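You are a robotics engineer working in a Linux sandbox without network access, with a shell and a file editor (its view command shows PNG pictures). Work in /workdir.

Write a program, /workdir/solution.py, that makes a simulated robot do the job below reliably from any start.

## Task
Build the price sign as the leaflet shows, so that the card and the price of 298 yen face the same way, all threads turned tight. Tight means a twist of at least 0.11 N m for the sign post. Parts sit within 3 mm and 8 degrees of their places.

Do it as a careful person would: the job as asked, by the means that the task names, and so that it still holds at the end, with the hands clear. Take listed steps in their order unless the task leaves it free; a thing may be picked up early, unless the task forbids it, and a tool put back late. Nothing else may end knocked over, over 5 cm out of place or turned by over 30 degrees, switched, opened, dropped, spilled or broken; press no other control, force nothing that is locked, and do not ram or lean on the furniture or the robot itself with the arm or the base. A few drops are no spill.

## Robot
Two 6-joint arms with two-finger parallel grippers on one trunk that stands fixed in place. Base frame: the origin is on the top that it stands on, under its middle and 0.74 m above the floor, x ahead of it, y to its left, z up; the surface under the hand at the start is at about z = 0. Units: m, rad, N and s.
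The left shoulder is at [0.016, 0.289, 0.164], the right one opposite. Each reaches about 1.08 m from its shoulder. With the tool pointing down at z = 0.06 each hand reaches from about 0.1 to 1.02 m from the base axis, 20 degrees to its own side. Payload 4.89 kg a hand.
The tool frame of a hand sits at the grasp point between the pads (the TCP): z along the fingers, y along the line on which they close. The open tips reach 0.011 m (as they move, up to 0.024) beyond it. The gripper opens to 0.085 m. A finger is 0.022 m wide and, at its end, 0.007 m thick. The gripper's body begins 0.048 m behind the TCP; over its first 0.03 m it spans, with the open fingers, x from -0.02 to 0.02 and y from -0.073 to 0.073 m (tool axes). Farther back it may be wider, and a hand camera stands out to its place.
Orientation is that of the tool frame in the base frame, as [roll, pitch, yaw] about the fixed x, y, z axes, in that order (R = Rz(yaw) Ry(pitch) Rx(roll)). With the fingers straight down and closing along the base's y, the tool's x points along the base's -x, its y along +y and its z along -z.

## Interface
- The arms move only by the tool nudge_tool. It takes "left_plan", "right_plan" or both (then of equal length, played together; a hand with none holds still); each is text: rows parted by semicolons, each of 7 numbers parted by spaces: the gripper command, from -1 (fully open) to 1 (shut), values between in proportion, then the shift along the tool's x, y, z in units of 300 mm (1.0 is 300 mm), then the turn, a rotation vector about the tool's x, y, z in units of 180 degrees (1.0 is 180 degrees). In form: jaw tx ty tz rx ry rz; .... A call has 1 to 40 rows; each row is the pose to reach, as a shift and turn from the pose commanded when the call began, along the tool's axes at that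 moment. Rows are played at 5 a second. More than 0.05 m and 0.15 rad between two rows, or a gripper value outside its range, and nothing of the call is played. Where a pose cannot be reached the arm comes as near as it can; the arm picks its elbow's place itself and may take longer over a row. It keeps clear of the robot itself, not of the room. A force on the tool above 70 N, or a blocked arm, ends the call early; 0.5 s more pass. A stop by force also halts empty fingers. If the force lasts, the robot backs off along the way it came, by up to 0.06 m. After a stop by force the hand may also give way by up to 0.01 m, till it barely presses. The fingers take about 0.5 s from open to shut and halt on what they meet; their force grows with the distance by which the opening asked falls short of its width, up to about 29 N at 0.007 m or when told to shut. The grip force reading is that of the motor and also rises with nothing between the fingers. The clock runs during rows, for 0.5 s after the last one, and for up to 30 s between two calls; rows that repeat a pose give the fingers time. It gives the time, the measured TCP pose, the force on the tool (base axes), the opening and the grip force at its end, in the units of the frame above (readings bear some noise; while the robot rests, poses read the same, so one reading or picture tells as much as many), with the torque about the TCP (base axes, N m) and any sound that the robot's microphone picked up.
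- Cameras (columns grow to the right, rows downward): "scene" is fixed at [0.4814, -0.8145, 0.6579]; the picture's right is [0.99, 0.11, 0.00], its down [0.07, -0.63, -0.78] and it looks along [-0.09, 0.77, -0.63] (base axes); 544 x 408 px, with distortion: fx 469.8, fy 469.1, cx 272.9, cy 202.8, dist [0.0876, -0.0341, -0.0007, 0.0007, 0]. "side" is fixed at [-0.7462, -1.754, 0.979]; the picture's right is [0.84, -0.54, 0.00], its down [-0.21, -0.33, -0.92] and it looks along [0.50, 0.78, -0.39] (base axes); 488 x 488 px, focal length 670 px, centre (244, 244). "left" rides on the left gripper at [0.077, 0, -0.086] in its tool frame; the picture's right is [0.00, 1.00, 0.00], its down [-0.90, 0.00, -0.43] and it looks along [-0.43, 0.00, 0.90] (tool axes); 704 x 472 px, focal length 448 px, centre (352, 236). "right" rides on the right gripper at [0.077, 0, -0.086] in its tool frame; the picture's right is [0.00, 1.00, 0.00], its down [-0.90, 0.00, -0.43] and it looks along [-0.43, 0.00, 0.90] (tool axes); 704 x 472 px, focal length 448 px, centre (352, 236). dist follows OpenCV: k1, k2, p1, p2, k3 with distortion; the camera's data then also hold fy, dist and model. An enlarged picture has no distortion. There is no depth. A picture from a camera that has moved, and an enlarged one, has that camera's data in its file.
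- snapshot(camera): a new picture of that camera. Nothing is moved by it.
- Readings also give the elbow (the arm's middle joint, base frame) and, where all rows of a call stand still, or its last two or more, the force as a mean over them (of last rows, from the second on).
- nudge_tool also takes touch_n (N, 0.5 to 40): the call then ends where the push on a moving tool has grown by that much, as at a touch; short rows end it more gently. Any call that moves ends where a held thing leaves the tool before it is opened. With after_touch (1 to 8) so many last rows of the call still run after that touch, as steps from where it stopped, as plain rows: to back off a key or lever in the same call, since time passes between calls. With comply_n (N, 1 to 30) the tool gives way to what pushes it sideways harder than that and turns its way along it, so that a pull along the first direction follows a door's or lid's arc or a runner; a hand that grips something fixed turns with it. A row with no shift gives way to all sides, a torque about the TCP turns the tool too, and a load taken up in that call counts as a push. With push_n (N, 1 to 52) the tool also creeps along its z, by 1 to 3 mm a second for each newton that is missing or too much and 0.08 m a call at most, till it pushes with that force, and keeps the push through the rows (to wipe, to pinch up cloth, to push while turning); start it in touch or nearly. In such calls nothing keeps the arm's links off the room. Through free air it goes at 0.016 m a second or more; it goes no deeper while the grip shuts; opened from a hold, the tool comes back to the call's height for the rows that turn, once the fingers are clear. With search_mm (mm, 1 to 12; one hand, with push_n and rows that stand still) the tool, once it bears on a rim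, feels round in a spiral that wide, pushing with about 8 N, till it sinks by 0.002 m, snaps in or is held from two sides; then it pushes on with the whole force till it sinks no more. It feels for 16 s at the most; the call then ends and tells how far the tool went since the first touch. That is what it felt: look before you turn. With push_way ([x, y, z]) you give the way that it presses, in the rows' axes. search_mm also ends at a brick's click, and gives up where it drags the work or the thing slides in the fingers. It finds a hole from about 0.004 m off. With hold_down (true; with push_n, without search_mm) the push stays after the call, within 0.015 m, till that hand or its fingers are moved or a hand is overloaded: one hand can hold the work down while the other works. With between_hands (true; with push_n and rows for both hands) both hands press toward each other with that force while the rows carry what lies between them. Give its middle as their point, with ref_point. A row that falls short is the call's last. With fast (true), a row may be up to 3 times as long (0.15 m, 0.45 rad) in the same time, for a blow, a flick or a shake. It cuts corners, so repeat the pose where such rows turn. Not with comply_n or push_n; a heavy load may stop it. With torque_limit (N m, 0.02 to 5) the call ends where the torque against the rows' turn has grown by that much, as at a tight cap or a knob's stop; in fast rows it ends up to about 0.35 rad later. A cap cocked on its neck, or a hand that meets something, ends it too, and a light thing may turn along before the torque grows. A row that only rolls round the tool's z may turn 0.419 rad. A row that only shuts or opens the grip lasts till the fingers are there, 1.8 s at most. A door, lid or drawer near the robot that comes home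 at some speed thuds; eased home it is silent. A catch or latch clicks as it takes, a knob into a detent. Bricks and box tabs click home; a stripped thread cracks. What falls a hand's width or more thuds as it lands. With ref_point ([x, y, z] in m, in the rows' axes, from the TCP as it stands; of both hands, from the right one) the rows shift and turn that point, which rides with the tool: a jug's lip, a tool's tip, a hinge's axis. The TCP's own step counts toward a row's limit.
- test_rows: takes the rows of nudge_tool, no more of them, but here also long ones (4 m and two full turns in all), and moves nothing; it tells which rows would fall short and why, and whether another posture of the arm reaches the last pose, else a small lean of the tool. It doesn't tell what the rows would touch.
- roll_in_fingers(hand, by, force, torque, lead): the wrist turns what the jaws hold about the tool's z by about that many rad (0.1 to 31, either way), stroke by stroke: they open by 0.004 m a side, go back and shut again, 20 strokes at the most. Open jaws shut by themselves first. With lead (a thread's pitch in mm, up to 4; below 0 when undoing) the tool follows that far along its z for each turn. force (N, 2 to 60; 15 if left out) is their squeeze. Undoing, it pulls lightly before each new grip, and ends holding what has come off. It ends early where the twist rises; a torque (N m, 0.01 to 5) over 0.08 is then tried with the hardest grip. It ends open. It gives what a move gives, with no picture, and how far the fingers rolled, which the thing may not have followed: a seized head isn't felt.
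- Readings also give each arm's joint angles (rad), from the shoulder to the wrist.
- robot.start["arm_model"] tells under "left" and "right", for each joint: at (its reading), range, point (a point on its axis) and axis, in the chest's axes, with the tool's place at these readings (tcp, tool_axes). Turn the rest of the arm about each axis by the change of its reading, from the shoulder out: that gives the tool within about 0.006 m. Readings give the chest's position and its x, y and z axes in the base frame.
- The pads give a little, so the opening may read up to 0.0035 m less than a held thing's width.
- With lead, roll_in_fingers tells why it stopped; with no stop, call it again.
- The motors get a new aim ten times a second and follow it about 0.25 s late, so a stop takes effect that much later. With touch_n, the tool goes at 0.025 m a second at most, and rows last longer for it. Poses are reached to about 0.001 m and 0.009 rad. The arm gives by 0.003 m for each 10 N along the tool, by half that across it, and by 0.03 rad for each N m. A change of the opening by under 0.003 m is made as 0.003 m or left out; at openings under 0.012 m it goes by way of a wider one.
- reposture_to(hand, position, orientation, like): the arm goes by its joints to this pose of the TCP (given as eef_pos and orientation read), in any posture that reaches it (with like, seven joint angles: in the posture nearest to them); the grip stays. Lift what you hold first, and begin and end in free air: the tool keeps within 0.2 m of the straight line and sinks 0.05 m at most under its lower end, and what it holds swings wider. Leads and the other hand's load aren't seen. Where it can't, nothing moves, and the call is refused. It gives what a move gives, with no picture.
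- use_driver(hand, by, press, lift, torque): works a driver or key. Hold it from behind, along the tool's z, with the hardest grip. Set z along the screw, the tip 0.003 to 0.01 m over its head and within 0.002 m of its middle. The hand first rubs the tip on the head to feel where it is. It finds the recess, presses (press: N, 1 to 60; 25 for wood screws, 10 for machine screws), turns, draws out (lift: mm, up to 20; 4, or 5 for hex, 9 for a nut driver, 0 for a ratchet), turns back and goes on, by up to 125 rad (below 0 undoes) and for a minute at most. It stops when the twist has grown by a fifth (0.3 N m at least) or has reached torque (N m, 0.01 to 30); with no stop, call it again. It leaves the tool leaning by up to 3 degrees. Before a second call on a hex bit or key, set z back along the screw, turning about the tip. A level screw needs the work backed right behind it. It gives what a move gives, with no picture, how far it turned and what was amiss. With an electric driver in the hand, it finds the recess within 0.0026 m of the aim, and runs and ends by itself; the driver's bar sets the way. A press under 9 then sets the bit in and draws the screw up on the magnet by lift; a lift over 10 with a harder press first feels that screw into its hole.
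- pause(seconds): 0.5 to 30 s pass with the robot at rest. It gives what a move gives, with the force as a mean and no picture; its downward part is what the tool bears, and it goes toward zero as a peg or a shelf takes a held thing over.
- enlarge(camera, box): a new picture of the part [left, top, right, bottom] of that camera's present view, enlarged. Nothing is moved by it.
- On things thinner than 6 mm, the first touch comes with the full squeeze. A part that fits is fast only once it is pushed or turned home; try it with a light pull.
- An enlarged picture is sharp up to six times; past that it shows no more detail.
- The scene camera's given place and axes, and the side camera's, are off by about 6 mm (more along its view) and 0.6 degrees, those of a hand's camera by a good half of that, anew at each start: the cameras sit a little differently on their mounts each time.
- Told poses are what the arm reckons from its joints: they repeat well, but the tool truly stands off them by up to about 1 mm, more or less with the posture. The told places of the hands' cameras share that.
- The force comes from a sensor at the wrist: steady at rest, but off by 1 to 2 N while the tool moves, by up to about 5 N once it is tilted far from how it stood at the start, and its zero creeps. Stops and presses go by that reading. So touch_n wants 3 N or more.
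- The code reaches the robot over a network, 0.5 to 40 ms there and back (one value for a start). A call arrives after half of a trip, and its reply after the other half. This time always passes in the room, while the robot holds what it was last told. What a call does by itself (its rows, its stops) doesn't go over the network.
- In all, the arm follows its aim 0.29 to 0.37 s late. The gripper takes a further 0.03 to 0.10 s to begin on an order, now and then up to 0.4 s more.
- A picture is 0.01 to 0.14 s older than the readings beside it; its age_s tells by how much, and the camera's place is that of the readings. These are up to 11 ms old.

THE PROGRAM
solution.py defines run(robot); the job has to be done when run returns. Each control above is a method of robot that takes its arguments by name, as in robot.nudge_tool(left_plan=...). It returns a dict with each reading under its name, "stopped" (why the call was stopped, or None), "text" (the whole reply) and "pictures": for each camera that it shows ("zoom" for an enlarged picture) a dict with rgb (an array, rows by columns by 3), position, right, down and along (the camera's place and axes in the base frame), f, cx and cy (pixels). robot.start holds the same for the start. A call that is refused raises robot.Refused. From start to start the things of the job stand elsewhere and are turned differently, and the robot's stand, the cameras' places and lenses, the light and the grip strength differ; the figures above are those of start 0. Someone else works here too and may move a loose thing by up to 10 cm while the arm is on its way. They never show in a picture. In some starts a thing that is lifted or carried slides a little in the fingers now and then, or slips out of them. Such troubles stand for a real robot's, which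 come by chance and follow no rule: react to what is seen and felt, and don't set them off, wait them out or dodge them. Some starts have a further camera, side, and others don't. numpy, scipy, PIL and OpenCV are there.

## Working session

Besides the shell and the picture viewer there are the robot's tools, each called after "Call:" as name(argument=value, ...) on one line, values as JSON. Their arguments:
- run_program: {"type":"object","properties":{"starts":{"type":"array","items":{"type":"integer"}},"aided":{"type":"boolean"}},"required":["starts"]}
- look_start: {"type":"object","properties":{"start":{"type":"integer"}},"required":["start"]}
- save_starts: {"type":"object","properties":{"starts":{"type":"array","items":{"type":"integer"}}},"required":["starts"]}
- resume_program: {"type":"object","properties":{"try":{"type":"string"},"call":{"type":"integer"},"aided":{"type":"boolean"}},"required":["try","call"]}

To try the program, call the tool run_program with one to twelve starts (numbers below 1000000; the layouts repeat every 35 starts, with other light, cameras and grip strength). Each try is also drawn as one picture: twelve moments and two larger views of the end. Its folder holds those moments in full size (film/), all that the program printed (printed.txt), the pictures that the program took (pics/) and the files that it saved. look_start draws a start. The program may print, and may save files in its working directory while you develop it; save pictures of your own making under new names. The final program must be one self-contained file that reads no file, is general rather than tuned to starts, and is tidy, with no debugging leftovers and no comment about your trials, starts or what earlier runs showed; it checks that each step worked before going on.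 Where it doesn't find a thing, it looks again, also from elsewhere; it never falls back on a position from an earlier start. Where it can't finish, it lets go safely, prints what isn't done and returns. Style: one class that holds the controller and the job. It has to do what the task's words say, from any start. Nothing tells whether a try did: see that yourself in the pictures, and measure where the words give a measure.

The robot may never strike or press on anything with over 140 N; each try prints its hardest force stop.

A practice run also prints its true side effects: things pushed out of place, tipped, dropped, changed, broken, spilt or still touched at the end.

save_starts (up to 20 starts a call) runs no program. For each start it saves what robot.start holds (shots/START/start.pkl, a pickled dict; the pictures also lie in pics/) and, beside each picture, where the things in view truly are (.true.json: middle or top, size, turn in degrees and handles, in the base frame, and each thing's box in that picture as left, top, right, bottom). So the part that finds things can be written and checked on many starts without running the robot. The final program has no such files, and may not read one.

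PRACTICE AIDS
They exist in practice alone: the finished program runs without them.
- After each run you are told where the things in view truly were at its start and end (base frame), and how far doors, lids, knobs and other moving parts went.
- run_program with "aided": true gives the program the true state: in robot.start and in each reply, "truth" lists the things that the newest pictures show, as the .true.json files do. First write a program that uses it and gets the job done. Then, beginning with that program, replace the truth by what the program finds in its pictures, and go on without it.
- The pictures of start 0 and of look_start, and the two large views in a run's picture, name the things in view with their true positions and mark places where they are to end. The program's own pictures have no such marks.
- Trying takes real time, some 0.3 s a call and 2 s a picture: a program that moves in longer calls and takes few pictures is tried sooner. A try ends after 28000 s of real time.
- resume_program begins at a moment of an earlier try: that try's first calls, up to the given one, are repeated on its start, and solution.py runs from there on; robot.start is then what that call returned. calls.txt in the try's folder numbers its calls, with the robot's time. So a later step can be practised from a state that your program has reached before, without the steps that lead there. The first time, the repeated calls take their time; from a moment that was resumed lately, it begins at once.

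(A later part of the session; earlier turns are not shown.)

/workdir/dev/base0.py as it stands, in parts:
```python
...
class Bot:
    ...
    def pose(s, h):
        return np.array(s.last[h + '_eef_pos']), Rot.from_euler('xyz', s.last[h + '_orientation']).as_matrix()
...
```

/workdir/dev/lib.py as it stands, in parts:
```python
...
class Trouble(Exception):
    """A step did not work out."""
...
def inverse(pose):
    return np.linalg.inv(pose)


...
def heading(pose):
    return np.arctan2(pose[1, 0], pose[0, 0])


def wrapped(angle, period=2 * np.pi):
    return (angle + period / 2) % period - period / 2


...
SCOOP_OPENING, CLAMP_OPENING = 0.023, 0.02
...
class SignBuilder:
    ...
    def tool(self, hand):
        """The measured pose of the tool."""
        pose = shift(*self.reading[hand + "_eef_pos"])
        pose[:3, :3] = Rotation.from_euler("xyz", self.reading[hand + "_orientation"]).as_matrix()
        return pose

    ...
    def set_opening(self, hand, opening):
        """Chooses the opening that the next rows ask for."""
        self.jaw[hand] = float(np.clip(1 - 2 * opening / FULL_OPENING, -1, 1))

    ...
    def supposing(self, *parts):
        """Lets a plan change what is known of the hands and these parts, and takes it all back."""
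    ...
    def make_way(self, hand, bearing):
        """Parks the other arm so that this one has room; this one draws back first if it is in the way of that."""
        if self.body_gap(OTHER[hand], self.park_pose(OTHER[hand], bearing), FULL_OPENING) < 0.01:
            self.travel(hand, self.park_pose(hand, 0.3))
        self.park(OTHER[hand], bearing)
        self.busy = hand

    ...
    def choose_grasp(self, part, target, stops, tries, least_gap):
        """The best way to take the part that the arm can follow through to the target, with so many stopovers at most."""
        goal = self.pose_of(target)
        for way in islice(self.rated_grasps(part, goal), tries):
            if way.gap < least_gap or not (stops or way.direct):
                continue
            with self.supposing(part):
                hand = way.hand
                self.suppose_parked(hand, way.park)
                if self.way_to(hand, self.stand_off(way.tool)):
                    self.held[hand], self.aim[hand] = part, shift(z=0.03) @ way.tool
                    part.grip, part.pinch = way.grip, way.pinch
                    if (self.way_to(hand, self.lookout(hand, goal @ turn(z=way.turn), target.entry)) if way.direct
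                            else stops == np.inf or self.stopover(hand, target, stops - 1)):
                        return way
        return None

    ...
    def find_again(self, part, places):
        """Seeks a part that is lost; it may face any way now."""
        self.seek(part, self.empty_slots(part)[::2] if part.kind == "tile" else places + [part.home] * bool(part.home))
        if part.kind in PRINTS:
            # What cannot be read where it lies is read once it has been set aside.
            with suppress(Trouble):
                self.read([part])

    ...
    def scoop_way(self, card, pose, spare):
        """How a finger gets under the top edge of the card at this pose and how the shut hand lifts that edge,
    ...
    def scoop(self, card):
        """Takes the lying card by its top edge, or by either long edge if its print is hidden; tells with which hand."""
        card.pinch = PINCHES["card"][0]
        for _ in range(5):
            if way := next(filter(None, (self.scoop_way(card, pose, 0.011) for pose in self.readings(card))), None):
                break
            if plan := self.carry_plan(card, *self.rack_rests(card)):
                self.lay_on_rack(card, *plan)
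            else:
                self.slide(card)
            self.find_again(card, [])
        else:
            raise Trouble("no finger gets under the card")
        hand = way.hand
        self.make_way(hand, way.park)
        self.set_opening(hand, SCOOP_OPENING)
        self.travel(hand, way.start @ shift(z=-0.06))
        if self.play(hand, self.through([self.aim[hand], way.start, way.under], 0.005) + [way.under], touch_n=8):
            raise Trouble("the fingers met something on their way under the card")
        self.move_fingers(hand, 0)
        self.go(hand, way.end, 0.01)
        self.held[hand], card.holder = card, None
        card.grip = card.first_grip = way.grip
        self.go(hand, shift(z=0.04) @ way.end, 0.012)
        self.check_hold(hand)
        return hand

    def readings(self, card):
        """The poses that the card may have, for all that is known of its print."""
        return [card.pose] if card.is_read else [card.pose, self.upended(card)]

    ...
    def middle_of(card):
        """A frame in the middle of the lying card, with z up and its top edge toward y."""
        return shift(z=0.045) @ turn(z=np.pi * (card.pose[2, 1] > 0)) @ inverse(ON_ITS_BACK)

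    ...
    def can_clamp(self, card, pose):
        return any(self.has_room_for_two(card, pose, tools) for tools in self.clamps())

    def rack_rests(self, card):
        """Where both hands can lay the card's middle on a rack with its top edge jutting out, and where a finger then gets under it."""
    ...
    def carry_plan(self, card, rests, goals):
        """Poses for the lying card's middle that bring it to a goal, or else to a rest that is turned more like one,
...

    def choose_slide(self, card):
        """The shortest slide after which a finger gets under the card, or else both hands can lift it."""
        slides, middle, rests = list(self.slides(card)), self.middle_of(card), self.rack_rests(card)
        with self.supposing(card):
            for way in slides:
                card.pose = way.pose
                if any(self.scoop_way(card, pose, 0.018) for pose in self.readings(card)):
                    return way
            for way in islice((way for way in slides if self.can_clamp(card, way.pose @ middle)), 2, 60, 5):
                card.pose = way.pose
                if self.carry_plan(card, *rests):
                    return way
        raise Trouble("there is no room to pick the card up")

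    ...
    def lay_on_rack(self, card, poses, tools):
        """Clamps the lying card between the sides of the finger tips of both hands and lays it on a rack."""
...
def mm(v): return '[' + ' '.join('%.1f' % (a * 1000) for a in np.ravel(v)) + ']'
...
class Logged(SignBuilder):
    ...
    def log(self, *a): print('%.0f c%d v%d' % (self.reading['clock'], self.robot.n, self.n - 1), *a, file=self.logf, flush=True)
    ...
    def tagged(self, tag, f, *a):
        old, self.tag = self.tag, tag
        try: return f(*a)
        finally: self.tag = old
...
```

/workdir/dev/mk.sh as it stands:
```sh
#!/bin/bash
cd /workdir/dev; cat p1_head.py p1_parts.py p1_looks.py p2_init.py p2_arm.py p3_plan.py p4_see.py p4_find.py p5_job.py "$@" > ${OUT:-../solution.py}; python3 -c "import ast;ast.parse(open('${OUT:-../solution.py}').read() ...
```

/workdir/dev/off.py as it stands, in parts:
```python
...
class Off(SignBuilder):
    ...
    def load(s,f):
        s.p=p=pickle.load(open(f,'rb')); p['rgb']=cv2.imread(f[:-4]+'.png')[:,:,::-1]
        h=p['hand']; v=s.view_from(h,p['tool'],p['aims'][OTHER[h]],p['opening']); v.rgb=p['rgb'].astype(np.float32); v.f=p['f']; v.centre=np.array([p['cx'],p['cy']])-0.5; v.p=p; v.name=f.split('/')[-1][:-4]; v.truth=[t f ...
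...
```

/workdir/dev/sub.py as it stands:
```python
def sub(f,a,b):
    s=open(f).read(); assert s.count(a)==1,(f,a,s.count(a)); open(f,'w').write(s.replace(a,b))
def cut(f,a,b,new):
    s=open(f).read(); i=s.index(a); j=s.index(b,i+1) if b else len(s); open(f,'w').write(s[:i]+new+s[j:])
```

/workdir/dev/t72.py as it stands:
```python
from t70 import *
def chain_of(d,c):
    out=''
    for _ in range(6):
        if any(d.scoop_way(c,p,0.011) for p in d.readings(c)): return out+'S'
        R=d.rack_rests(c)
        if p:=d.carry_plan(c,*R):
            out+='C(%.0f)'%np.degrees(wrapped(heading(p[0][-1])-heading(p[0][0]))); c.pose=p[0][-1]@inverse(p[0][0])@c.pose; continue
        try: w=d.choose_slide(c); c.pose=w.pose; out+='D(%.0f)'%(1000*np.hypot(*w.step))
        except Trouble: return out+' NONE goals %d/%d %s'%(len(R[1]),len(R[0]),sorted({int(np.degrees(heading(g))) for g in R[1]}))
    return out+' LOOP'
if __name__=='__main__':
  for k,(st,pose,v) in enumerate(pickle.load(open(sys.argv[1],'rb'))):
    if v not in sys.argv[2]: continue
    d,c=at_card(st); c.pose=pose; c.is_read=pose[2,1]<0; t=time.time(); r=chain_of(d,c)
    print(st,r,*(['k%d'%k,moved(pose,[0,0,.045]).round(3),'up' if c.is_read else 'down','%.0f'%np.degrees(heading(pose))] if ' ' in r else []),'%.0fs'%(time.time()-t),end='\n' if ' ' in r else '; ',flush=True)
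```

```bash
cd /workdir/dev; mkdir -p bak/v4; cp p*.py bak/v4/; python3 - <<'E'
from sub import *
f='p5_job.py'
sub(f,'''            if plan := self.carry_plan(card, *self.rack_rests(card)):
                self.lay_on_rack(card, *plan)
            else:
                self.slide(card)
            self.find_again(card, [])
''','''            self.move_card(card)
            self.find_again(card, [])
''')
sub(f,'''    def readings(self, card):''','''    def move_card(self, card):
        """Brings the lying card toward a pose in which a finger gets under it. Two hands hold it best if it lies level."""
        rests = self.rack_rests(card)
        plan = self.carry_plan(card, *rests)
        if not (plan and self.is_level(card.pose)) and (way := self.choose_slide(card, rests, plan is not None)):
            self.slide(card, way)
        elif plan:
            self.lay_on_rack(card, *plan)
        else:
            raise Trouble("there is no room to pick the card up")

    @staticmethod
    def is_level(pose):
        return abs(pose[2, 1]) > np.cos(0.08)

    def readings(self, card):''')
cut(f,'    def choose_slide(self, card):','        hand = way.hand\n        self.make_way(hand, way.park)\n        self.set_opening(hand, CLAMP_OPENING)','''    def choose_slide(self, card, rests, only_level):
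        """The shortest slide after which a finger gets under the card, or else both hands can lift it; or None."""
        slides, middle = list(self.slides(card)), self.middle_of(card)
        with self.supposing(card):
            for way in slides:
                card.pose = way.pose
                if any(self.scoop_way(card, pose, 0.018) for pose in self.readings(card)):
                    return way
            for level in (True,) if only_level else (True, False):
                ways = (way for way in slides if self.is_level(way.pose) == level and self.can_clamp(card, way.pose @ middle))
                for way in islice(ways, 2, 60, 5):
                    card.pose = way.pose
                    if self.carry_plan(card, *rests):
                        return way
        return None

    def slide(self, card, way):
        """Presses lightly on the lying card and slides it."""
''')
sub('t72.py','''        if p:=d.carry_plan(c,*R):
            out+='C(%.0f)'%np.degrees(wrapped(heading(p[0][-1])-heading(p[0][0]))); c.pose=p[0][-1]@inverse(p[0][0])@c.pose; continue
        try: w=d.choose_slide(c); c.pose=w.pose; out+='D(%.0f)'%(1000*np.hypot(*w.step))
        except Trouble: return''','''        p=d.carry_plan(c,*R)
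        if not (p and d.is_level(c.pose)) and (w:=d.choose_slide(c,R,p is not None)): c.pose=w.pose; out+='D(%.0f)'%(1000*np.hypot(*w.step))
        elif p: out+='%s(%.0f)'%('C' if d.is_level(c.pose) else 'T',np.degrees(wrapped(heading(p[0][-1])-heading(p[0][0])))); c.pose=p[0][-1]@inverse(p[0][0])@c.pose
        else: return''')
sub('x_card.py','''    def choose_slide(self, card):
        t = time.process_time(); way = super().choose_slide(card)
        self.log('SLIDE', way.hand, mm(way.step), 'tilt %.2f' % way.tool[2, 2], '%.0fs' % (time.process_time() - t)); return way
    def slide(self, card):
        self.tagged('slide', super().slide, card);''','''    def slide(self, card, way):
        self.log('SLIDE', way.hand, mm(way.step), 'tilt %.2f' % way.tool[2, 2])
        self.tagged('slide', super().slide, card, way);''')
E
OUT=lib.py ./mk.sh x_log.py; python3 -c "
import pickle,collections
for f in ('f0.pkl','f1.pkl'): print(collections.Counter(v for _,_,v in pickle.load(open(f,'rb'))))"
(timeout 400 python3 t72.py f0.pkl XC > g0.txt 2>&1 &) ; timeout 100 python3 t72.py f1.pkl XC; echo; cat g0.txt; ./mk.sh x_log.py x_drop.py x_card.py; ls -ld --time-style=full-iso ../runs/06* ../runs/059*
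```

```text
Counter({'C': 26, 'X': 23, 'S': 5})
Counter({'C': 26, 'X': 19, 'S': 6})
1 D(20)S 6s; 1 D(105)C(-18)S 6s; 1 D(20)C(-35)S 10s; 3 D(65)C(-36)S 10s; 3 D(85)S 9s; 3 C(17)S 2s; 5 D(25)C(-6)S 9s; 5 D(15)S 6s; 5 D(200)C(5)S 11s; 
0 D(225)S 12s; 0 C(15)S 3s; 0 D(70)C(10)S 12s; 2 C(-24)S 2s; 2 C(-5)S 2s; 2 D(75)C(5)S 9s; 4 D(40)S 5s; 4 C(17)S 2s; 4 D(160)S 9s; 6 C(12)S 2s; 6 D(85)S 6s; 6 D(60)S 7s; 8 D(35)C(-52)C(-38)D(40)S 27s; drwxr-xr-x 4 agent agent 12288 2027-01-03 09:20:18.174040803 +0000 ../runs/059_start354
drwxr-xr-x 4 agent agent 12288 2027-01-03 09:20:38.974041797 +0000 ../runs/059_start358
drwxr-xr-x 4 agent agent 12288 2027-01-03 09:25:48.578056598 +0000 ../runs/059_start363
drwxr-xr-x 4 agent agent 12288 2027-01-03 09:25:31.042055760 +0000 ../runs/059_start364
drwxr-xr-x 4 agent agent 12288 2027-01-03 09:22:07.454046027 +0000 ../runs/059_start370
drwxr-xr-x 4 agent agent 12288 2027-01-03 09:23:43.266050607 +0000 ../runs/059_start444
drwxr-xr-x 4 agent agent 12288 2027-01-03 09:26:32.106058679 +0000 ../runs/059_start449
drwxr-xr-x 4 agent agent 12288 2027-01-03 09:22:48.318047981 +0000 ../runs/059_start453
drwxr-xr-x 4 agent agent  4096 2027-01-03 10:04:02.502166262 +0000 ../runs/060_start354
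drwxr-xr-x 4 agent agent  4096 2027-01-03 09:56:25.978144437 +0000 ../runs/060_start364
drwxr-xr-x 4 agent agent  4096 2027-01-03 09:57:22.142147122 +0000 ../runs/060_start444
drwxr-xr-x 4 agent agent  4096 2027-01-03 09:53:02.894134729 +0000 ../runs/060_start446
drwxr-xr-x 4 agent agent 12288 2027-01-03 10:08:42.046179626 +0000 ../runs/060_start448
drwxr-xr-x 4 agent agent 12288 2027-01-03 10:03:14.014163944 +0000 ../runs/060_start449
drwxr-xr-x 4 agent agent  4096 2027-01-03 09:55:56.202143014 +0000 ../runs/060_start453
```

Call:
run_program(starts=[354,364,449,446], aided=true)

```text
start 354: the program ran to its end; ended at 560 s after 142 calls; force stops 0; side effects: none; picture: runs/061_start354/film.png
truly, at the start (base frame, m): spacer tube middle [0.15, -0.054, 0.026], turned -14.0 degrees; red end cap middle [0.304, -0.169, 0.013], turned -166.0 degrees; spacer tube middle [0.355, -0.321, 0.026], turned 109.0 degrees; red end cap middle [0.46, 0.009, 0.013], turned -157.0 degrees; black price rail middle [0.099, 0.203, 0.011], turned 32.0 degrees; red card rail middle [0.249, -0.024, 0.011], turned -92.0 degrees; yen tile middle [0.233, 0.542, 0.034], turned -75.0 degrees; eight tile middle [0.259, 0.445, 0.034], turned -75.0 degrees; two tile middle [0.273, 0.397, 0.034], turned -75.0 degrees; nine tile middle [0.286, 0.349, 0.034], turned -75.0 degrees; croquette card middle [0.431, 0.412, 0.051], turned -123.0 degrees; orange offer flag middle [0.327, -0.112, 0.033], turned -37.0 degrees; sign post middle [0.442, -0.126, 0.088], turned 92.0 degrees; sign post middle [0.444, -0.206, 0.088], turned 92.0 degrees; price sign leaflet middle [0.62, -0.037, 0.133], turned -98.0 degrees; card rack middle [0.432, 0.412, 0.01], turned -123.0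 degrees
truly, at the end (base frame, m): spacer tube middle [0.15, -0.054, 0.026], turned -14.0 degrees; red end cap middle [0.304, -0.169, 0.013], turned -166.0 degrees; spacer tube middle [0.355, -0.321, 0.026], turned 109.0 degrees; red end cap middle [0.46, 0.009, 0.013], turned -157.0 degrees; black price rail middle [0.099, 0.203, 0.011], turned 32.0 degrees; red card rail middle [0.249, -0.024, 0.011], turned -92.0 degrees; yen tile middle [0.233, 0.542, 0.034], turned -75.0 degrees; eight tile middle [0.259, 0.445, 0.034], turned -75.0 degrees; two tile middle [0.273, 0.397, 0.034], turned -75.0 degrees; nine tile middle [0.286, 0.349, 0.034], turned -75.0 degrees; croquette card middle [0.378, 0.19, 0.019], turned -100.0 degrees; orange offer flag middle [0.327, -0.112, 0.033], turned -37.0 degrees; sign post middle [0.442, -0.126, 0.088], turned 92.0 degrees; sign post middle [0.444, -0.206, 0.088], turned 92.0 degrees; tasting cup middle [0.344, -0.68, 0.025], turned 90.0 degrees; clay teapot middle [0.193, -0.807, 0.032], turned 0.0 degrees

start 364: the program ran to its end; ended at 1137 s after 264 calls; force stops 0; side effects: none; picture: runs/061_start364/film.png
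truly, at the start (base frame, m): spacer tube middle [0.265, -0.031, 0.026], turned -109.0 degrees; red end cap middle [0.364, -0.256, 0.013], turned -112.0 degrees; spacer tube middle [0.48, -0.011, 0.026], turned -16.0 degrees; red end cap middle [0.315, -0.497, 0.013], turned -90.0 degrees; black price rail middle [0.11, 0.218, 0.011], turned -124.0 degrees; red card rail middle [0.288, -0.343, 0.011], turned -86.0 degrees; yen tile middle [0.268, 0.344, 0.034], turned -88.0 degrees; eight tile middle [0.272, 0.244, 0.034], turned -88.0 degrees; two tile middle [0.273, 0.194, 0.034], turned -88.0 degrees; nine tile middle [0.275, 0.144, 0.034], turned -88.0 degrees; croquette card middle [0.357, 0.305, 0.051], turned -90.0 degrees; orange offer flag middle [0.412, -0.388, 0.033], turned 55.0 degrees; sign post middle [0.439, -0.218, 0.088], turned 104.0 degrees; sign post middle [0.458, -0.296, 0.088], turned 104.0 degrees; price sign leaflet middle [0.642, -0.189, 0.133], turned -90.0 degrees; peg block middle [0.449, -0.257, 0.012], turned -76.0 degrees
truly, at the end (base frame, m): spacer tube middle [0.265, -0.031, 0.026], turned -109.0 degrees; red end cap middle [0.364, -0.256, 0.013], turned -112.0 degrees; spacer tube middle [0.48, -0.011, 0.026], turned -16.0 degrees; red end cap middle [0.315, -0.497, 0.013], turned -90.0 degrees; black price rail middle [0.11, 0.218, 0.011], turned -124.0 degrees; red card rail middle [0.288, -0.343, 0.011], turned -86.0 degrees; yen tile middle [0.219, 0.336, 0.034], turned -90.0 degrees; eight tile middle [0.219, 0.237, 0.034], turned -90.0 degrees; two tile middle [0.218, 0.187, 0.034], turned -90.0 degrees; nine tile middle [0.217, 0.137, 0.034], turned -90.0 degrees; croquette card middle [0.33, 0.289, 0.014],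 turned -90.0 degrees; orange offer flag middle [0.412, -0.388, 0.033], turned 55.0 degrees; sign post middle [0.439, -0.218, 0.088], turned 104.0 degrees; sign post middle [0.458, -0.296, 0.088], turned 104.0 degrees; tasting cup middle [0.344, -0.78, 0.025], turned 90.0 degrees; tasting cup middle [0.262, -0.78, 0.025], turned 90.0 degrees

start 449: the program ran to its end; ended at 1126 s after 186 calls; force stops 0; side effects: none; picture: runs/061_start449/film.png
truly, at the start (base frame, m): spacer tube middle [0.145, -0.175, 0.026], turned -44.0 degrees; red end cap middle [0.198, -0.311, 0.013], turned -62.0 degrees; spacer tube middle [0.279, -0.266, 0.026], turned 6.0 degrees; red end cap middle [0.234, -0.378, 0.013], turned -24.0 degrees; black price rail middle [0.243, 0.103, 0.011], turned 89.0 degrees; red card rail middle [0.169, 0.033, 0.011], turned 93.0 degrees; yen tile middle [0.306, 0.41, 0.034], turned -89.0 degrees; eight tile middle [0.308, 0.31, 0.034], turned -89.0 degrees; two tile middle [0.309, 0.26, 0.034], turned -89.0 degrees; nine tile middle [0.31, 0.21, 0.034], turned -89.0 degrees; croquette card middle [0.427, 0.286, 0.051], turned -60.0 degrees; orange offer flag middle [0.395, -0.52, 0.033], turned -115.0 degrees; sign post middle [0.373, -0.206, 0.088], turned 104.0 degrees; sign post middle [0.392, -0.284, 0.088], turned 104.0 degrees; price sign leaflet middle [0.637, -0.187, 0.133], turned -83.0 degrees; peg block middle [0.382, -0.245, 0.012], turned -76.0 degrees
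truly, at the end (base frame, m): spacer tube middle [0.145, -0.175, 0.026], turned -44.0 degrees; red end cap middle [0.198, -0.311, 0.013], turned -62.0 degrees; spacer tube middle [0.279, -0.266, 0.026], turned 6.0 degrees; red end cap middle [0.234, -0.378, 0.013], turned -24.0 degrees; black price rail middle [0.267, 0.11, 0.011], turned 93.0 degrees; red card rail middle [0.169, 0.033, 0.011], turned 93.0 degrees; yen tile middle [0.306, 0.41, 0.034], turned -89.0 degrees; eight tile middle [0.308, 0.31, 0.034], turned -89.0 degrees; two tile middle [0.309, 0.26, 0.034], turned -89.0 degrees; nine tile middle [0.309, 0.21, 0.034], turned -89.0 degrees; croquette card middle [0.37, 0.166, 0.018], turned -79.0 degrees; orange offer flag middle [0.395, -0.52, 0.033], turned -115.0 degrees; sign post middle [0.373, -0.206, 0.088], turned 104.0 degrees; sign post middle [0.392, -0.284, 0.088], turned 104.0 degrees; tasting cup middle [0.344, -0.78, 0.025], turned 90.0 degrees; tasting cup middle [0.262, -0.78, 0.025], turned 90.0 degrees

start 446: the program ran to its end; ended at 969 s after 241 calls; force stops 0; side effects: none; picture: runs/061_start446/film.png
truly, at the start (base frame, m): spacer tube middle [0.342, -0.105, 0.026], turned -179.0 degrees; red end cap middle [0.198, -0.188, 0.013], turned 33.0 degrees; spacer tube middle [0.341, -0.332, 0.026], turned -125.0 degrees; red end cap middle [0.223, -0.404, 0.013], turned -107.0 degrees; black price rail middle [0.163, 0.251, 0.011], turned 115.0 degrees; red card rail middle [0.194, -0.004, 0.011], turned -50.0 degrees; yen tile middle [0.285, 0.464, 0.034], turned -92.0 degrees; eight tile middle [0.282, 0.364, 0.034], turned -92.0 degrees; two tile middle [0.281, 0.314, 0.034], turned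 -92.0 degrees; nine tile middle [0.279, 0.264, 0.034], turned -92.0 degrees; croquette card middle [0.482, 0.279, 0.051], turned -99.0 degrees; orange offer flag middle [0.273, -0.219, 0.033], turned -55.0 degrees; sign post middle [0.414, -0.143, 0.088], turned 89.0 degrees; sign post middle [0.413, -0.223, 0.088], turned 89.0 degrees; price sign leaflet middle [0.623, -0.106, 0.133], turned -81.0 degrees; peg block middle [0.414, -0.183, 0.012], turned -91.0 degrees
truly, at the end (base frame, m): spacer tube middle [0.342, -0.105, 0.026], turned -179.0 degrees; red end cap middle [0.198, -0.188, 0.013], turned 33.0 degrees; spacer tube middle [0.341, -0.332, 0.026], turned -125.0 degrees; red end cap middle [0.223, -0.404, 0.013], turned -107.0 degrees; black price rail middle [0.163, 0.251, 0.011], turned 115.0 degrees; red card rail middle [0.194, -0.004, 0.011], turned -50.0 degrees; yen tile middle [0.285, 0.464, 0.034], turned -92.0 degrees; eight tile middle [0.282, 0.364, 0.034], turned -92.0 degrees; two tile middle [0.281, 0.314, 0.034], turned -92.0 degrees; nine tile middle [0.279, 0.264, 0.034], turned -92.0 degrees; croquette card middle [0.499, 0.28, 0.051], turned -95.0 degrees; orange offer flag middle [0.273, -0.219, 0.033], turned -55.0 degrees; sign post middle [0.414, -0.143, 0.088], turned 89.0 degrees; sign post middle [0.413, -0.223, 0.088], turned 89.0 degrees; tasting cup middle [0.344, -0.73, 0.025], turned 90.0 degrees; tasting cup middle [0.262, -0.73, 0.025], turned 90.0 degrees
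```

```bash
cd /workdir; for s in 354 364 449 446; do echo == $s; grep -E "SCOOP|SLIDE|LAY|RECOV|TROUBLE|slid|true card|laid|^card:|Giving" runs/061_start$s/printed.txt | cut -c1-170; done
```

```text
== 354
== 364
== 449
== 446
```

```bash
cd /workdir; ls runs/061_start354 | head -20; head -5 runs/061_start354/printed.txt; cat dev/lg*.sh
```

```text
calls.txt
film
film.png
follow087.pk
follow093.pk
follow100.pk
follow107.pk
follow114.pk
follow120.pk
follow126.pk
follow132.pk
follow139.pk
lay029.png
log.txt
pics
printed.txt
solution.py
v000_survey.pkl
v000_survey.png
v001_survey.pkl
#!/bin/bash
# notable lines of the logs of a run
for d in /workdir/runs/$1*; do echo "== $(basename $d)"; grep -E "TROUBLE|FAIL|DONE|SOUGHT|NOTSEEN| NO |FELT|ASIDE|STOP|tight|${2:-zzzz}" $d/log.txt | cut -d' ' -f2- | cut -c1-${W:-150} | uniq | head -${N:-25}; done
#!/bin/bash
for d in /workdir/runs/$1*; do echo "== $(basename $d)"; grep -E "TROUBLE|FAIL|DONE|SOUGHT|NOTSEEN|ASIDE|force on|${2:-zzzz}" $d/log.txt | cut -d' ' -f2- | sed -E 's/; looking again//; s/; the commanded.*//; s/\[[^]]*\] ->/->/; s/the (left|right) arm did not get there/NGT/;s/\(stopped in row [0-9]+ \([a-z]* hand\)://; s/true-est/te/; s/^c[0-9]+ //; s/ on None//; s/TROUBLE/!/' | cut -c1-${W:-115} | uniq | head -${N:-30}; done
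#!/bin/bash
for d in /workdir/runs/$1*; do echo "== $(basename $d)"; grep -E "TROUBLE|FAIL|SOUGHT|true card|scooped|RECOVERED|STOP|after l|PUTDOWN" $d/log.txt | cut -d' ' -f3- | sed -E 's/\[[^]]*\] ->/->/; s/true-est/te/; s/ on None//; s/TROUBLE card:/!/; s/SOUGHT card//; s/ o[0-9.]+//g; s/\.0,/,/g; s/\.0\]/]/g; s/(scooped|RECOVERED).*/\1/; s/  +/ /g' | cut -c1-${W:-120} | uniq -f1 | head -${N:-16}; done
```

```bash
cd /workdir; for s in 354 364 449 446; do echo == $s; grep -E "SCOOP|SLIDE|LAY|RECOV|TROUBLE|slid|true card|laid|^card:|Giving" runs/061_start$s/log.txt | cut -c1-150; done
```

```text
== 354
98 c40 v19 RECOVERED true-est [-0.1 -1.4 -29.5] tilt 1
103 c42 v19 TROUBLE card: DROPPED row 12 from 0.18
188 c54 v24 SCOOP [0.3   0.218 0.008] [0.04 0.97 0.25] read False
188 c54 v24 SLIDE left [18.4 -72.7] tilt -1.00
214 c59 v25   slid true-est [-0.7 0.2 -1.4] tilt 90
255 c65 v28 LAY turn -8
290 c73 v28   true card [0.378 0.19  0.019] 76
302 c81 v28   laid [0.42  0.36  0.023]
331 c87 v29 TROUBLE card: the right arm did not get there (out of reach)
358 c93 v30 TROUBLE card: the right arm did not get there (out of reach)
386 c100 v31 TROUBLE card: the right arm did not get there (out of reach)
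415 c107 v32 TROUBLE card: the right arm did not get there (out of reach)
443 c114 v33 TROUBLE card: the right arm did not get there (out of reach)
470 c120 v34 TROUBLE card: the right arm did not get there (out of reach)
497 c126 v35 TROUBLE card: the right arm did not get there (out of reach)
524 c132 v36 TROUBLE card: the right arm did not get there (out of reach)
552 c139 v37 TROUBLE card: the right arm did not get there (out of reach)
552 c139 v37 TROUBLE gave up the card could not be mounted
== 364
91 c40 v19 RECOVERED true-est [-0.5 -0.5 -30.8] tilt 1
95 c42 v19 TROUBLE card: DROPPED row 10 from 0.17
168 c53 v23 SCOOP [0.376 0.201 0.023] [-0.   -0.97 -0.24] read True
168 c53 v23 SLIDE left [-39.9 2.7] tilt -1.00
192 c59 v24   slid true-est [-1.2 6.8 11.5] tilt 106
253 c67 v28 SLIDE left [-31.9 -14.4] tilt -1.00
272 c73 v29   slid true-est [-6.0 2.5 -0.5] tilt 103
333 c81 v33 SLIDE left [-14.8 -2.1] tilt -1.00
349 c87 v34   slid true-est [1.8 -0.5 2.7] tilt 90
490 c127 v46 RECOVERED true-est [-0.4 -1.2 -29.0] tilt 3
494 c129 v46 TROUBLE card: DROPPED row 8 from 0.16
581 c142 v51 SCOOP [0.321 0.304 0.023] [-0.   -0.97 -0.24] read True
581 c142 v51 SLIDE left [-36.6 -16.1] tilt -1.00
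600 c148 v52   slid true-est [0.0 8.0 1.7] tilt 105
724 c173 v62 TROUBLE card: the card rack is nowhere to be seen
794 c182 v66 SCOOP [0.286 0.289 0.027] [ 0.   -0.96 -0.27] read True
794 c182 v66 TROUBLE card: there is no room to pick the card up
870 c196 v72 SCOOP [0.286 0.289 0.027] [-0.   -0.96 -0.28] read True
870 c196 v72 TROUBLE card: there is no room to pick the card up
958 c218 v82 TROUBLE card: the card rack is nowhere to be seen
1043 c240 v92 TROUBLE card: the card rack is nowhere to be seen
1130 c262 v102 TROUBLE card: the card rack is nowhere to be seen
1130 c262 v102 TROUBLE gave up the card could not be mounted
== 449
93 c40 v19 RECOVERED true-est [0.1 -2.1 -29.6] tilt 1
98 c42 v19 TROUBLE card: DROPPED row 10 from 0.17
200 c55 v24 SCOOP [0.419 0.186 0.007] [0.02 0.97 0.22] read False
200 c55 v24 SLIDE left [-4.3 -19.5] tilt -1.00
218 c60 v25   slid true-est [-6.8 0.1 -0.1] tilt 77
285 c70 v29 TROUBLE card: the fingers met something on their way under the card
380 c82 v34 SCOOP [0.413 0.173 0.007] [0.03 0.97 0.24] read False
391 c84 v34 TROUBLE card: the fingers met something on their way under the card
487 c96 v39 SCOOP [0.327 0.158 0.029] [-0.03  0.97 -0.23] read False
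494 c98 v39 TROUBLE card: the fingers met something on their way under the card
595 c110 v44 SCOOP [0.327 0.157 0.029] [-0.02  0.97 -0.23] read False
602 c112 v44 TROUBLE card: the fingers met something on their way under the card
698 c125 v49 SCOOP [0.327 0.157 0.028] [-0.02  0.97 -0.23] read False
706 c127 v49 TROUBLE card: the fingers met something on their way under the card
796 c139 v54 SCOOP [0.327 0.158 0.031] [-0.02  0.97 -0.24] read False
807 c141 v54 TROUBLE card: the fingers met something on their way under the card
902 c153 v59 SCOOP [0.327 0.157 0.029] [-0.02  0.97 -0.23] read False
909 c155 v59 TROUBLE card: the fingers met something on their way under the card
998 c167 v64 SCOOP [0.327 0.158 0.03 ] [-0.02  0.97 -0.24] read False
1010 c169 v64 TROUBLE card: the fingers met something on their way under the card
1109 c181 v69 SCOOP [0.327 0.157 0.028] [-0.02  0.97 -0.23] read False
1116 c183 v69 TROUBLE card: the fingers met something on their way under the card
1116 c183 v69 TROUBLE gave up the card could not be mounted
== 446
92 c40 v19 RECOVERED true-est [-0.4 -0.1 -29.2] tilt 1
96 c42 v19 TROUBLE card: DROPPED row 8 from 0.16
170 c53 v23 SCOOP [0.368 0.214 0.011] [-0.03  0.99  0.12] read False
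170 c53 v23 SLIDE left [65.0 -0.6] tilt -1.00
196 c58 v24   slid true-est [-0.7 0.0 -13.3] tilt 90
255 c68 v29 SLIDE left [-0.0 25.0] tilt -1.00
270 c70 v29 TROUBLE card: the fingers do not meet the card
332 c79 v33 SCOOP [0.418 0.213 0.022] [-0.    1.   -0.01] read False
429 c117 v42 RECOVERED true-est [0.6 -2.1 -29.9] tilt 3
434 c119 v42 TROUBLE card: DROPPED row 12 from 0.19
478 c127 v45 SCOOP [0.311 0.121 0.021] [0.09 1.   0.  ] read False
478 c127 v45 SLIDE left [27.1 22.2] tilt -1.00
511 c135 v46   slid true-est [-5.9 0.3 0.6] tilt 75
576 c143 v50 SLIDE left [1.2 15.0] tilt -1.00
593 c149 v51   slid true-est [-0.1 -0.1 -1.5] tilt 75
659 c157 v55 SLIDE left [-1.2 -15.0] tilt -1.00
676 c162 v56   slid true-est [0.7 -0.4 1.1] tilt 75
741 c170 v60 SLIDE left [-9.7 11.4] tilt -1.00
758 c176 v61   slid true-est [-4.6 0.2 1.4] tilt 75
922 c221 v74 RECOVERED true-est [2.9 -0.7 -30.2] tilt 0
```

```bash
cd /workdir; sed -n '/LAY turn/,/358 c93/p' runs/061_start354/log.txt | cut -c1-220; sed -n 70,95p runs/061_start354/calls.txt | cut -c1-260; cat dev/p2_arm.py
```

```text
255 c65 v28 LAY turn -8
282 c72 v28   before l [373.3 236.7 44.1] F[-1.0, 0.0, -0.0] o20.0 r [346.9 37.3 36.2] F[0.0, 0.0, 1.0] o20.0
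290 c73 v28   after l [437.5 407.4 44.5] F[2.0, 20.0, 5.0] o20.4 r [405.6 313.8 47.3] F[-2.0, -18.0, 4.0] o20.0
290 c73 v28   text None
290 c73 v28   true card [0.378 0.19  0.019] 76
302 c81 v28   laid [0.42  0.36  0.023]
302 c81 v28 SEEK card
302 c81 v28 SEEKHOLDER card rack
314 c85 v29   confirm card rack ok 1.00/69 w1.00 doubt [0.1 0.1] [-5.4 -2.8] true-est [-0.2 0.7 0.0] tilt 0
314 c85 v29   sight 1 7s [('0.60/118', [0.452, 0.393, 0.021], np.float64(0.91))]
331 c87 v29   FOLLOW [436.7 376.0 283.7] z [ 0.    0.2  -0.98] at [351.6 260.6 419.8] ['seek', 'go_and_look', 'travel', 'travel'] TEXT clock: 330.7 left_eef_pos: [0.3213, 0.7482, 0.4205] left_orientation: [3.142, 0.002, 
331 c87 v29 TROUBLE card: the right arm did not get there (out of reach)
331 c87 v29 SEEK card
331 c87 v29 SEEKHOLDER card rack
341 c91 v30   confirm card rack ok 1.00/68 w1.00 doubt [0.1 0.1] [0.4 0.1] true-est [-0.6 0.6 0.0] tilt 0
341 c91 v30   sight 1 7s [('0.59/193', [0.426, 0.404, 0.015], np.float64(1.0))]
358 c93 v30   FOLLOW [424.4 381.3 281.6] z [ 0.    0.2  -0.98] at [346.0 260.8 419.9] ['seek', 'go_and_look', 'travel', 'travel'] TEXT clock: 357.9 left_eef_pos: [0.3213, 0.7482, 0.4205] left_orientation: [3.142, 0.002, 
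70 277.5 s nudge_tool
71 280.6 s nudge_tool
72 281.6 s nudge_tool
73 290.3 s nudge_tool
74 290.4 s snapshot
75 292.2 s nudge_tool
76 293.3 s nudge_tool
77 294.4 s nudge_tool
78 296.3 s nudge_tool
79 297.4 s nudge_tool
80 299.1 s nudge_tool
81 300.2 s nudge_tool
82 301.8 s nudge_tool
83 309.8 s nudge_tool
84 310.8 s nudge_tool
85 313.8 s nudge_tool
86 313.8 s snapshot
87 329.8 s nudge_tool
88 330.7 s nudge_tool
89 335.4 s nudge_tool
90 336.5 s nudge_tool
91 341.3 s nudge_tool
92 341.3 s snapshot
93 357.1 s nudge_tool
94 357.9 s nudge_tool
95 362.8 s nudge_tool
    # ------------------------------------------------------------------ the robot's body

    @staticmethod
    def arm_shape(hand, tool):
        """The arm with its tool at this pose: spheres for its links, those to keep off things, and the wrist's roll;
        None if out of reach."""
        mirror = MIRROR[hand]
        along, across = tool[:3, 2] * mirror, tool[:3, 0] * mirror
        wrist = tool[:3, 3] * mirror - HAND_LENGTH * along
        span = np.hypot(*(wrist - ARM_BASE)[:2])
        if span < WRIST_OFFSET + 0.03:
            return None
        pan = np.arctan2(*(wrist - ARM_BASE)[1::-1]) - np.arcsin(WRIST_OFFSET / span)
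        out, side = np.array([np.cos(pan), np.sin(pan), 0]), np.array([-np.sin(pan), np.cos(pan), 0])
        link = unit(np.cross(along, side))
        knuckle = wrist - WRIST_LINK * link
        u, v = (knuckle - ARM_BASE) @ out, (knuckle - ARM_BASE)[2]
        cosine = (u * u + v * v - UPPER_ARM ** 2 - FOREARM ** 2) / (2 * UPPER_ARM * FOREARM)
        if not -0.95 < cosine < 0.97 or abs(along @ side) > 0.9:
            return None
        bend = np.arccos(cosine)
        lift = np.arctan2(u, v) - np.arctan2(FOREARM * np.sin(bend), UPPER_ARM + FOREARM * cosine)
        if lift < -1.55 or abs(pan) > 2.8:
            return None
        elbow = ARM_BASE + UPPER_ARM * (np.sin(lift) * out + np.cos(lift) * UP)
        near = np.vstack([beads(ARM_BASE * [1, 1, 0.1], ARM_BASE * [1, 1, 0.2], 0.08, 1),
                          beads(ARM_BASE * [1, 1, 0.45], ARM_BASE * [1, 1, 1.12], 0.06, 4),
                          beads(ARM_BASE + 0.04 * side, ARM_BASE + 0.158 * side, 0.06, 5),
                          beads(ARM_BASE + 0.138 * side, elbow + 0.138 * side, 0.052, 12)])
        middle = np.vstack([beads(elbow + 0.02 * side, elbow + 0.147 * side, 0.056, 4),
                            beads(elbow + 0.007 * side, knuckle - 0.127 * side, 0.04, 11)])
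        far = np.vstack([beads(knuckle - 0.147 * side, knuckle, 0.042, 5),
                         beads(knuckle - 0.02 * link, wrist, 0.042, 4),
                         beads(wrist - 0.02 * along, wrist + 0.1 * along, 0.042, 4)])
        for spheres in (near, middle, far):
            spheres[:, :3] *= mirror
        roll = np.arctan2(np.cross(-link, across) @ along, -link @ across)
        return Record(near=near, middle=middle, far=far, bulk=np.vstack([middle + [0, 0, 0, 0.025], far]), roll=roll)

    @staticmethod
    def tip_reach(opening):
        """How far the finger tips stand out beyond the TCP; they swing on links."""
        sine = 0.635 - (FULL_OPENING - opening) / 2 / 0.05715
        return 0.011 + 0.05715 * (np.sqrt(1 - sine ** 2) - 0.7725)

    def hand_shape(self, tool, opening):
        """Spheres for the fingers, the gripper's body and the camera."""
        half, tip = opening / 2, self.tip_reach(opening)
        pads = [(x, half + 0.0035, tip - depth, 0.005) for x in (-0.006, 0, 0.006) for depth in (0.005, 0.014)]
        pads += [(0, half + 0.006, tip - 0.026, 0.011)]
        links = [(0, half + 0.012, tip - 0.046, 0.015), (0, half * 0.75 + 0.025, tip - 0.062, 0.016),
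                 (0, half * 0.3 + 0.04, -0.08, 0.02)]
        spheres = np.array([(x, side * y, z, r) for x, y, z, r in pads + links for side in (-1, 1)]
                           + [(0, 0, -0.068, 0.022), (0, 0, -0.095, 0.03), (0, 0, -0.13, 0.04),
                              (0.082, 0, -0.1, 0.019), (0.055, 0, -0.113, 0.014), (-0.043, 0, -0.103, 0.024)])
        spheres[:, :3] = moved(tool, spheres[:, :3])
        return spheres

    @staticmethod
    def gap_between(a, b):
        distances = np.linalg.norm(a[:, None, :3] - b[None, :, :3], axis=2)
        return (distances - a[:, None, 3] - b[None, :, 3]).min()

    def body_gap(self, hand, tool, opening, other_tool=None):
        """The room to spare between this arm and itself, the trunk and the other arm."""
        arm = self.arm_shape(hand, tool)
        if arm is None or abs(arm.roll) > 2.95:
            return -1.0
        gripper = self.hand_shape(tool, opening)
        moving = np.vstack([arm.near[9:], arm.middle, arm.far, gripper])
        gaps = [self.gap_between(np.vstack([arm.far, gripper]), arm.near) - 0.033,
                self.gap_between(gripper[-3:], arm.middle) - 0.01,
                self.gap_between(moving, TRUNK) - 0.01]
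        other_tool = self.aim[OTHER[hand]] if other_tool is None else other_tool
        other = self.arm_shape(OTHER[hand], other_tool)
        if other is not None:
            spheres = [other.near, other.middle, other.far, self.hand_shape(other_tool, FULL_OPENING)]
            gaps.append(self.gap_between(moving, np.vstack(spheres)) - 0.05)
        return min(gaps)

    # ------------------------------------------------------------------ moving

    def tool(self, hand):
        """The measured pose of the tool."""
        pose = shift(*self.reading[hand + "_eef_pos"])
        pose[:3, :3] = Rotation.from_euler("xyz", self.reading[hand + "_orientation"]).as_matrix()
        return pose

    def opening(self, hand):
        return self.reading[hand + "_grip_width"]

    def force(self, hand):
        return np.array(self.reading[hand + "_ft_force"])

    def keep_reading(self, hand, reply):
        """Takes a reply over and keeps the commanded pose within one step of the controller from the measured one."""
        self.reading = reply
        tool, aim = self.tool(hand), self.aim[hand]
        slack = 0.0 if reply["stopped"] else 1.0
        offset = np.clip(aim[:3, 3] - tool[:3, 3], -0.0008 * slack, 0.0008 * slack)
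        twist = np.clip(rotation_vector(inverse(tool) @ aim), -0.006 * slack, 0.006 * slack)
        self.aim[hand] = shift(*offset) @ tool @ turn(*twist)
        if self.held[hand]:
            self.held[hand].pose = tool @ self.held[hand].grip

    def plan(self, hand, poses):
        """The poses as rows for the controller, under the name that it takes them by."""
        back = inverse(self.aim[hand])
        rows = [[self.jaw[hand], *(back @ pose)[:3, 3] / 0.3, *rotation_vector(back @ pose) / np.pi] for pose in poses]
        return {hand + "_plan": "; ".join(" ".join(f"{value:.6f}" for value in row) for row in rows)}

    def play(self, hand, poses, **options):
        """Moves the tool through the poses, a row each, and tells why it stopped, if it did."""
        for first in range(0, len(poses), 40):
            chunk = poses[first:first + 40]
            reply = self.robot.nudge_tool(**self.plan(hand, chunk), **options)
            self.aim[hand] = chunk[-1]
            if first + 40 >= len(poses) or reply["stopped"]:
                self.keep_reading(hand, reply)
                return reply["stopped"]

    def set_opening(self, hand, opening):
        """Chooses the opening that the next rows ask for."""
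        self.jaw[hand] = float(np.clip(1 - 2 * opening / FULL_OPENING, -1, 1))

    def move_fingers(self, hand, opening):
        self.set_opening(hand, opening)
        self.play(hand, [self.aim[hand]] * 2)

    @staticmethod
    def line(start, goal, step=0.045, spin=None, pivot=None):
        """Poses from start to goal: straight, or round the pivot; spin is the turn about the upright."""
        if spin is None:
            spin = rotation_vector(goal @ inverse(start))[2]
        rest = rotation_vector(inverse(start) @ turn(z=-spin) @ goal)
        a, b = start[:3, 3], goal[:3, 3]
        length = np.linalg.norm(b - a)
        if pivot is not None:
            from_pivot, to_pivot = complex(*(a - pivot)[:2]), complex(*(b - pivot)[:2])
            sweep = np.log(to_pivot / from_pivot)
            length = np.hypot(abs(sweep) * max(abs(from_pivot), abs(to_pivot)), b[2] - a[2])
        count = int(np.ceil(max(length / step, (abs(spin) + np.linalg.norm(rest)) / 0.135, 1)))
        shares = np.arange(1, count + 1) / count
        if count > 1:
            shares = np.r_[0.4 / count, shares[:-1], 1 - 0.4 / count, 1]
        poses = []
        for share in shares:
            pose = turn(z=spin * share) @ start @ turn(*rest * share)
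            pose[:3, 3] = a + (b - a) * share
            if pivot is not None:
                point = from_pivot * np.exp(sweep * share)
                pose[:2, 3] = pivot[:2] + [point.real, point.imag]
            poses.append(pose)
        return poses

    @staticmethod
    def at_height(pose, height):
        return shift(z=height - pose[2, 3]) @ pose

    def follow(self, hand, poses):
        """Moves through free air and settles at the last pose."""
        goal = poses[-1]
        for _ in range(3):
            stopped = self.play(hand, poses + [goal])
            miss = np.linalg.norm((self.tool(hand) - goal)[:3, 3])
            if stopped or miss > 0.03:
                break
            if miss < 0.002:
                return
            poses = self.line(self.aim[hand], goal)
        raise Trouble(f"the {hand} arm did not get there ({stopped or 'out of reach'})")

    def go(self, hand, goal, step=0.045):
        self.follow(hand, self.line(self.aim[hand], goal, step))

    def draw_back(self, hand):
        """Backs the empty hand out along its fingers, or as much upward as it takes to keep clear."""
        start = self.aim[hand]
        goals = [shift(*0.06 * unit(share * UP - (1 - share) * start[:3, 2])) @ start for share in (0, 0.35, 0.7, 1)]
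        goal = max(goals, key=lambda goal: min(*self.travel_gaps(hand, goal)[:2], 0))
        self.play(hand, self.line(start, goal, 0.02) + [goal])
```

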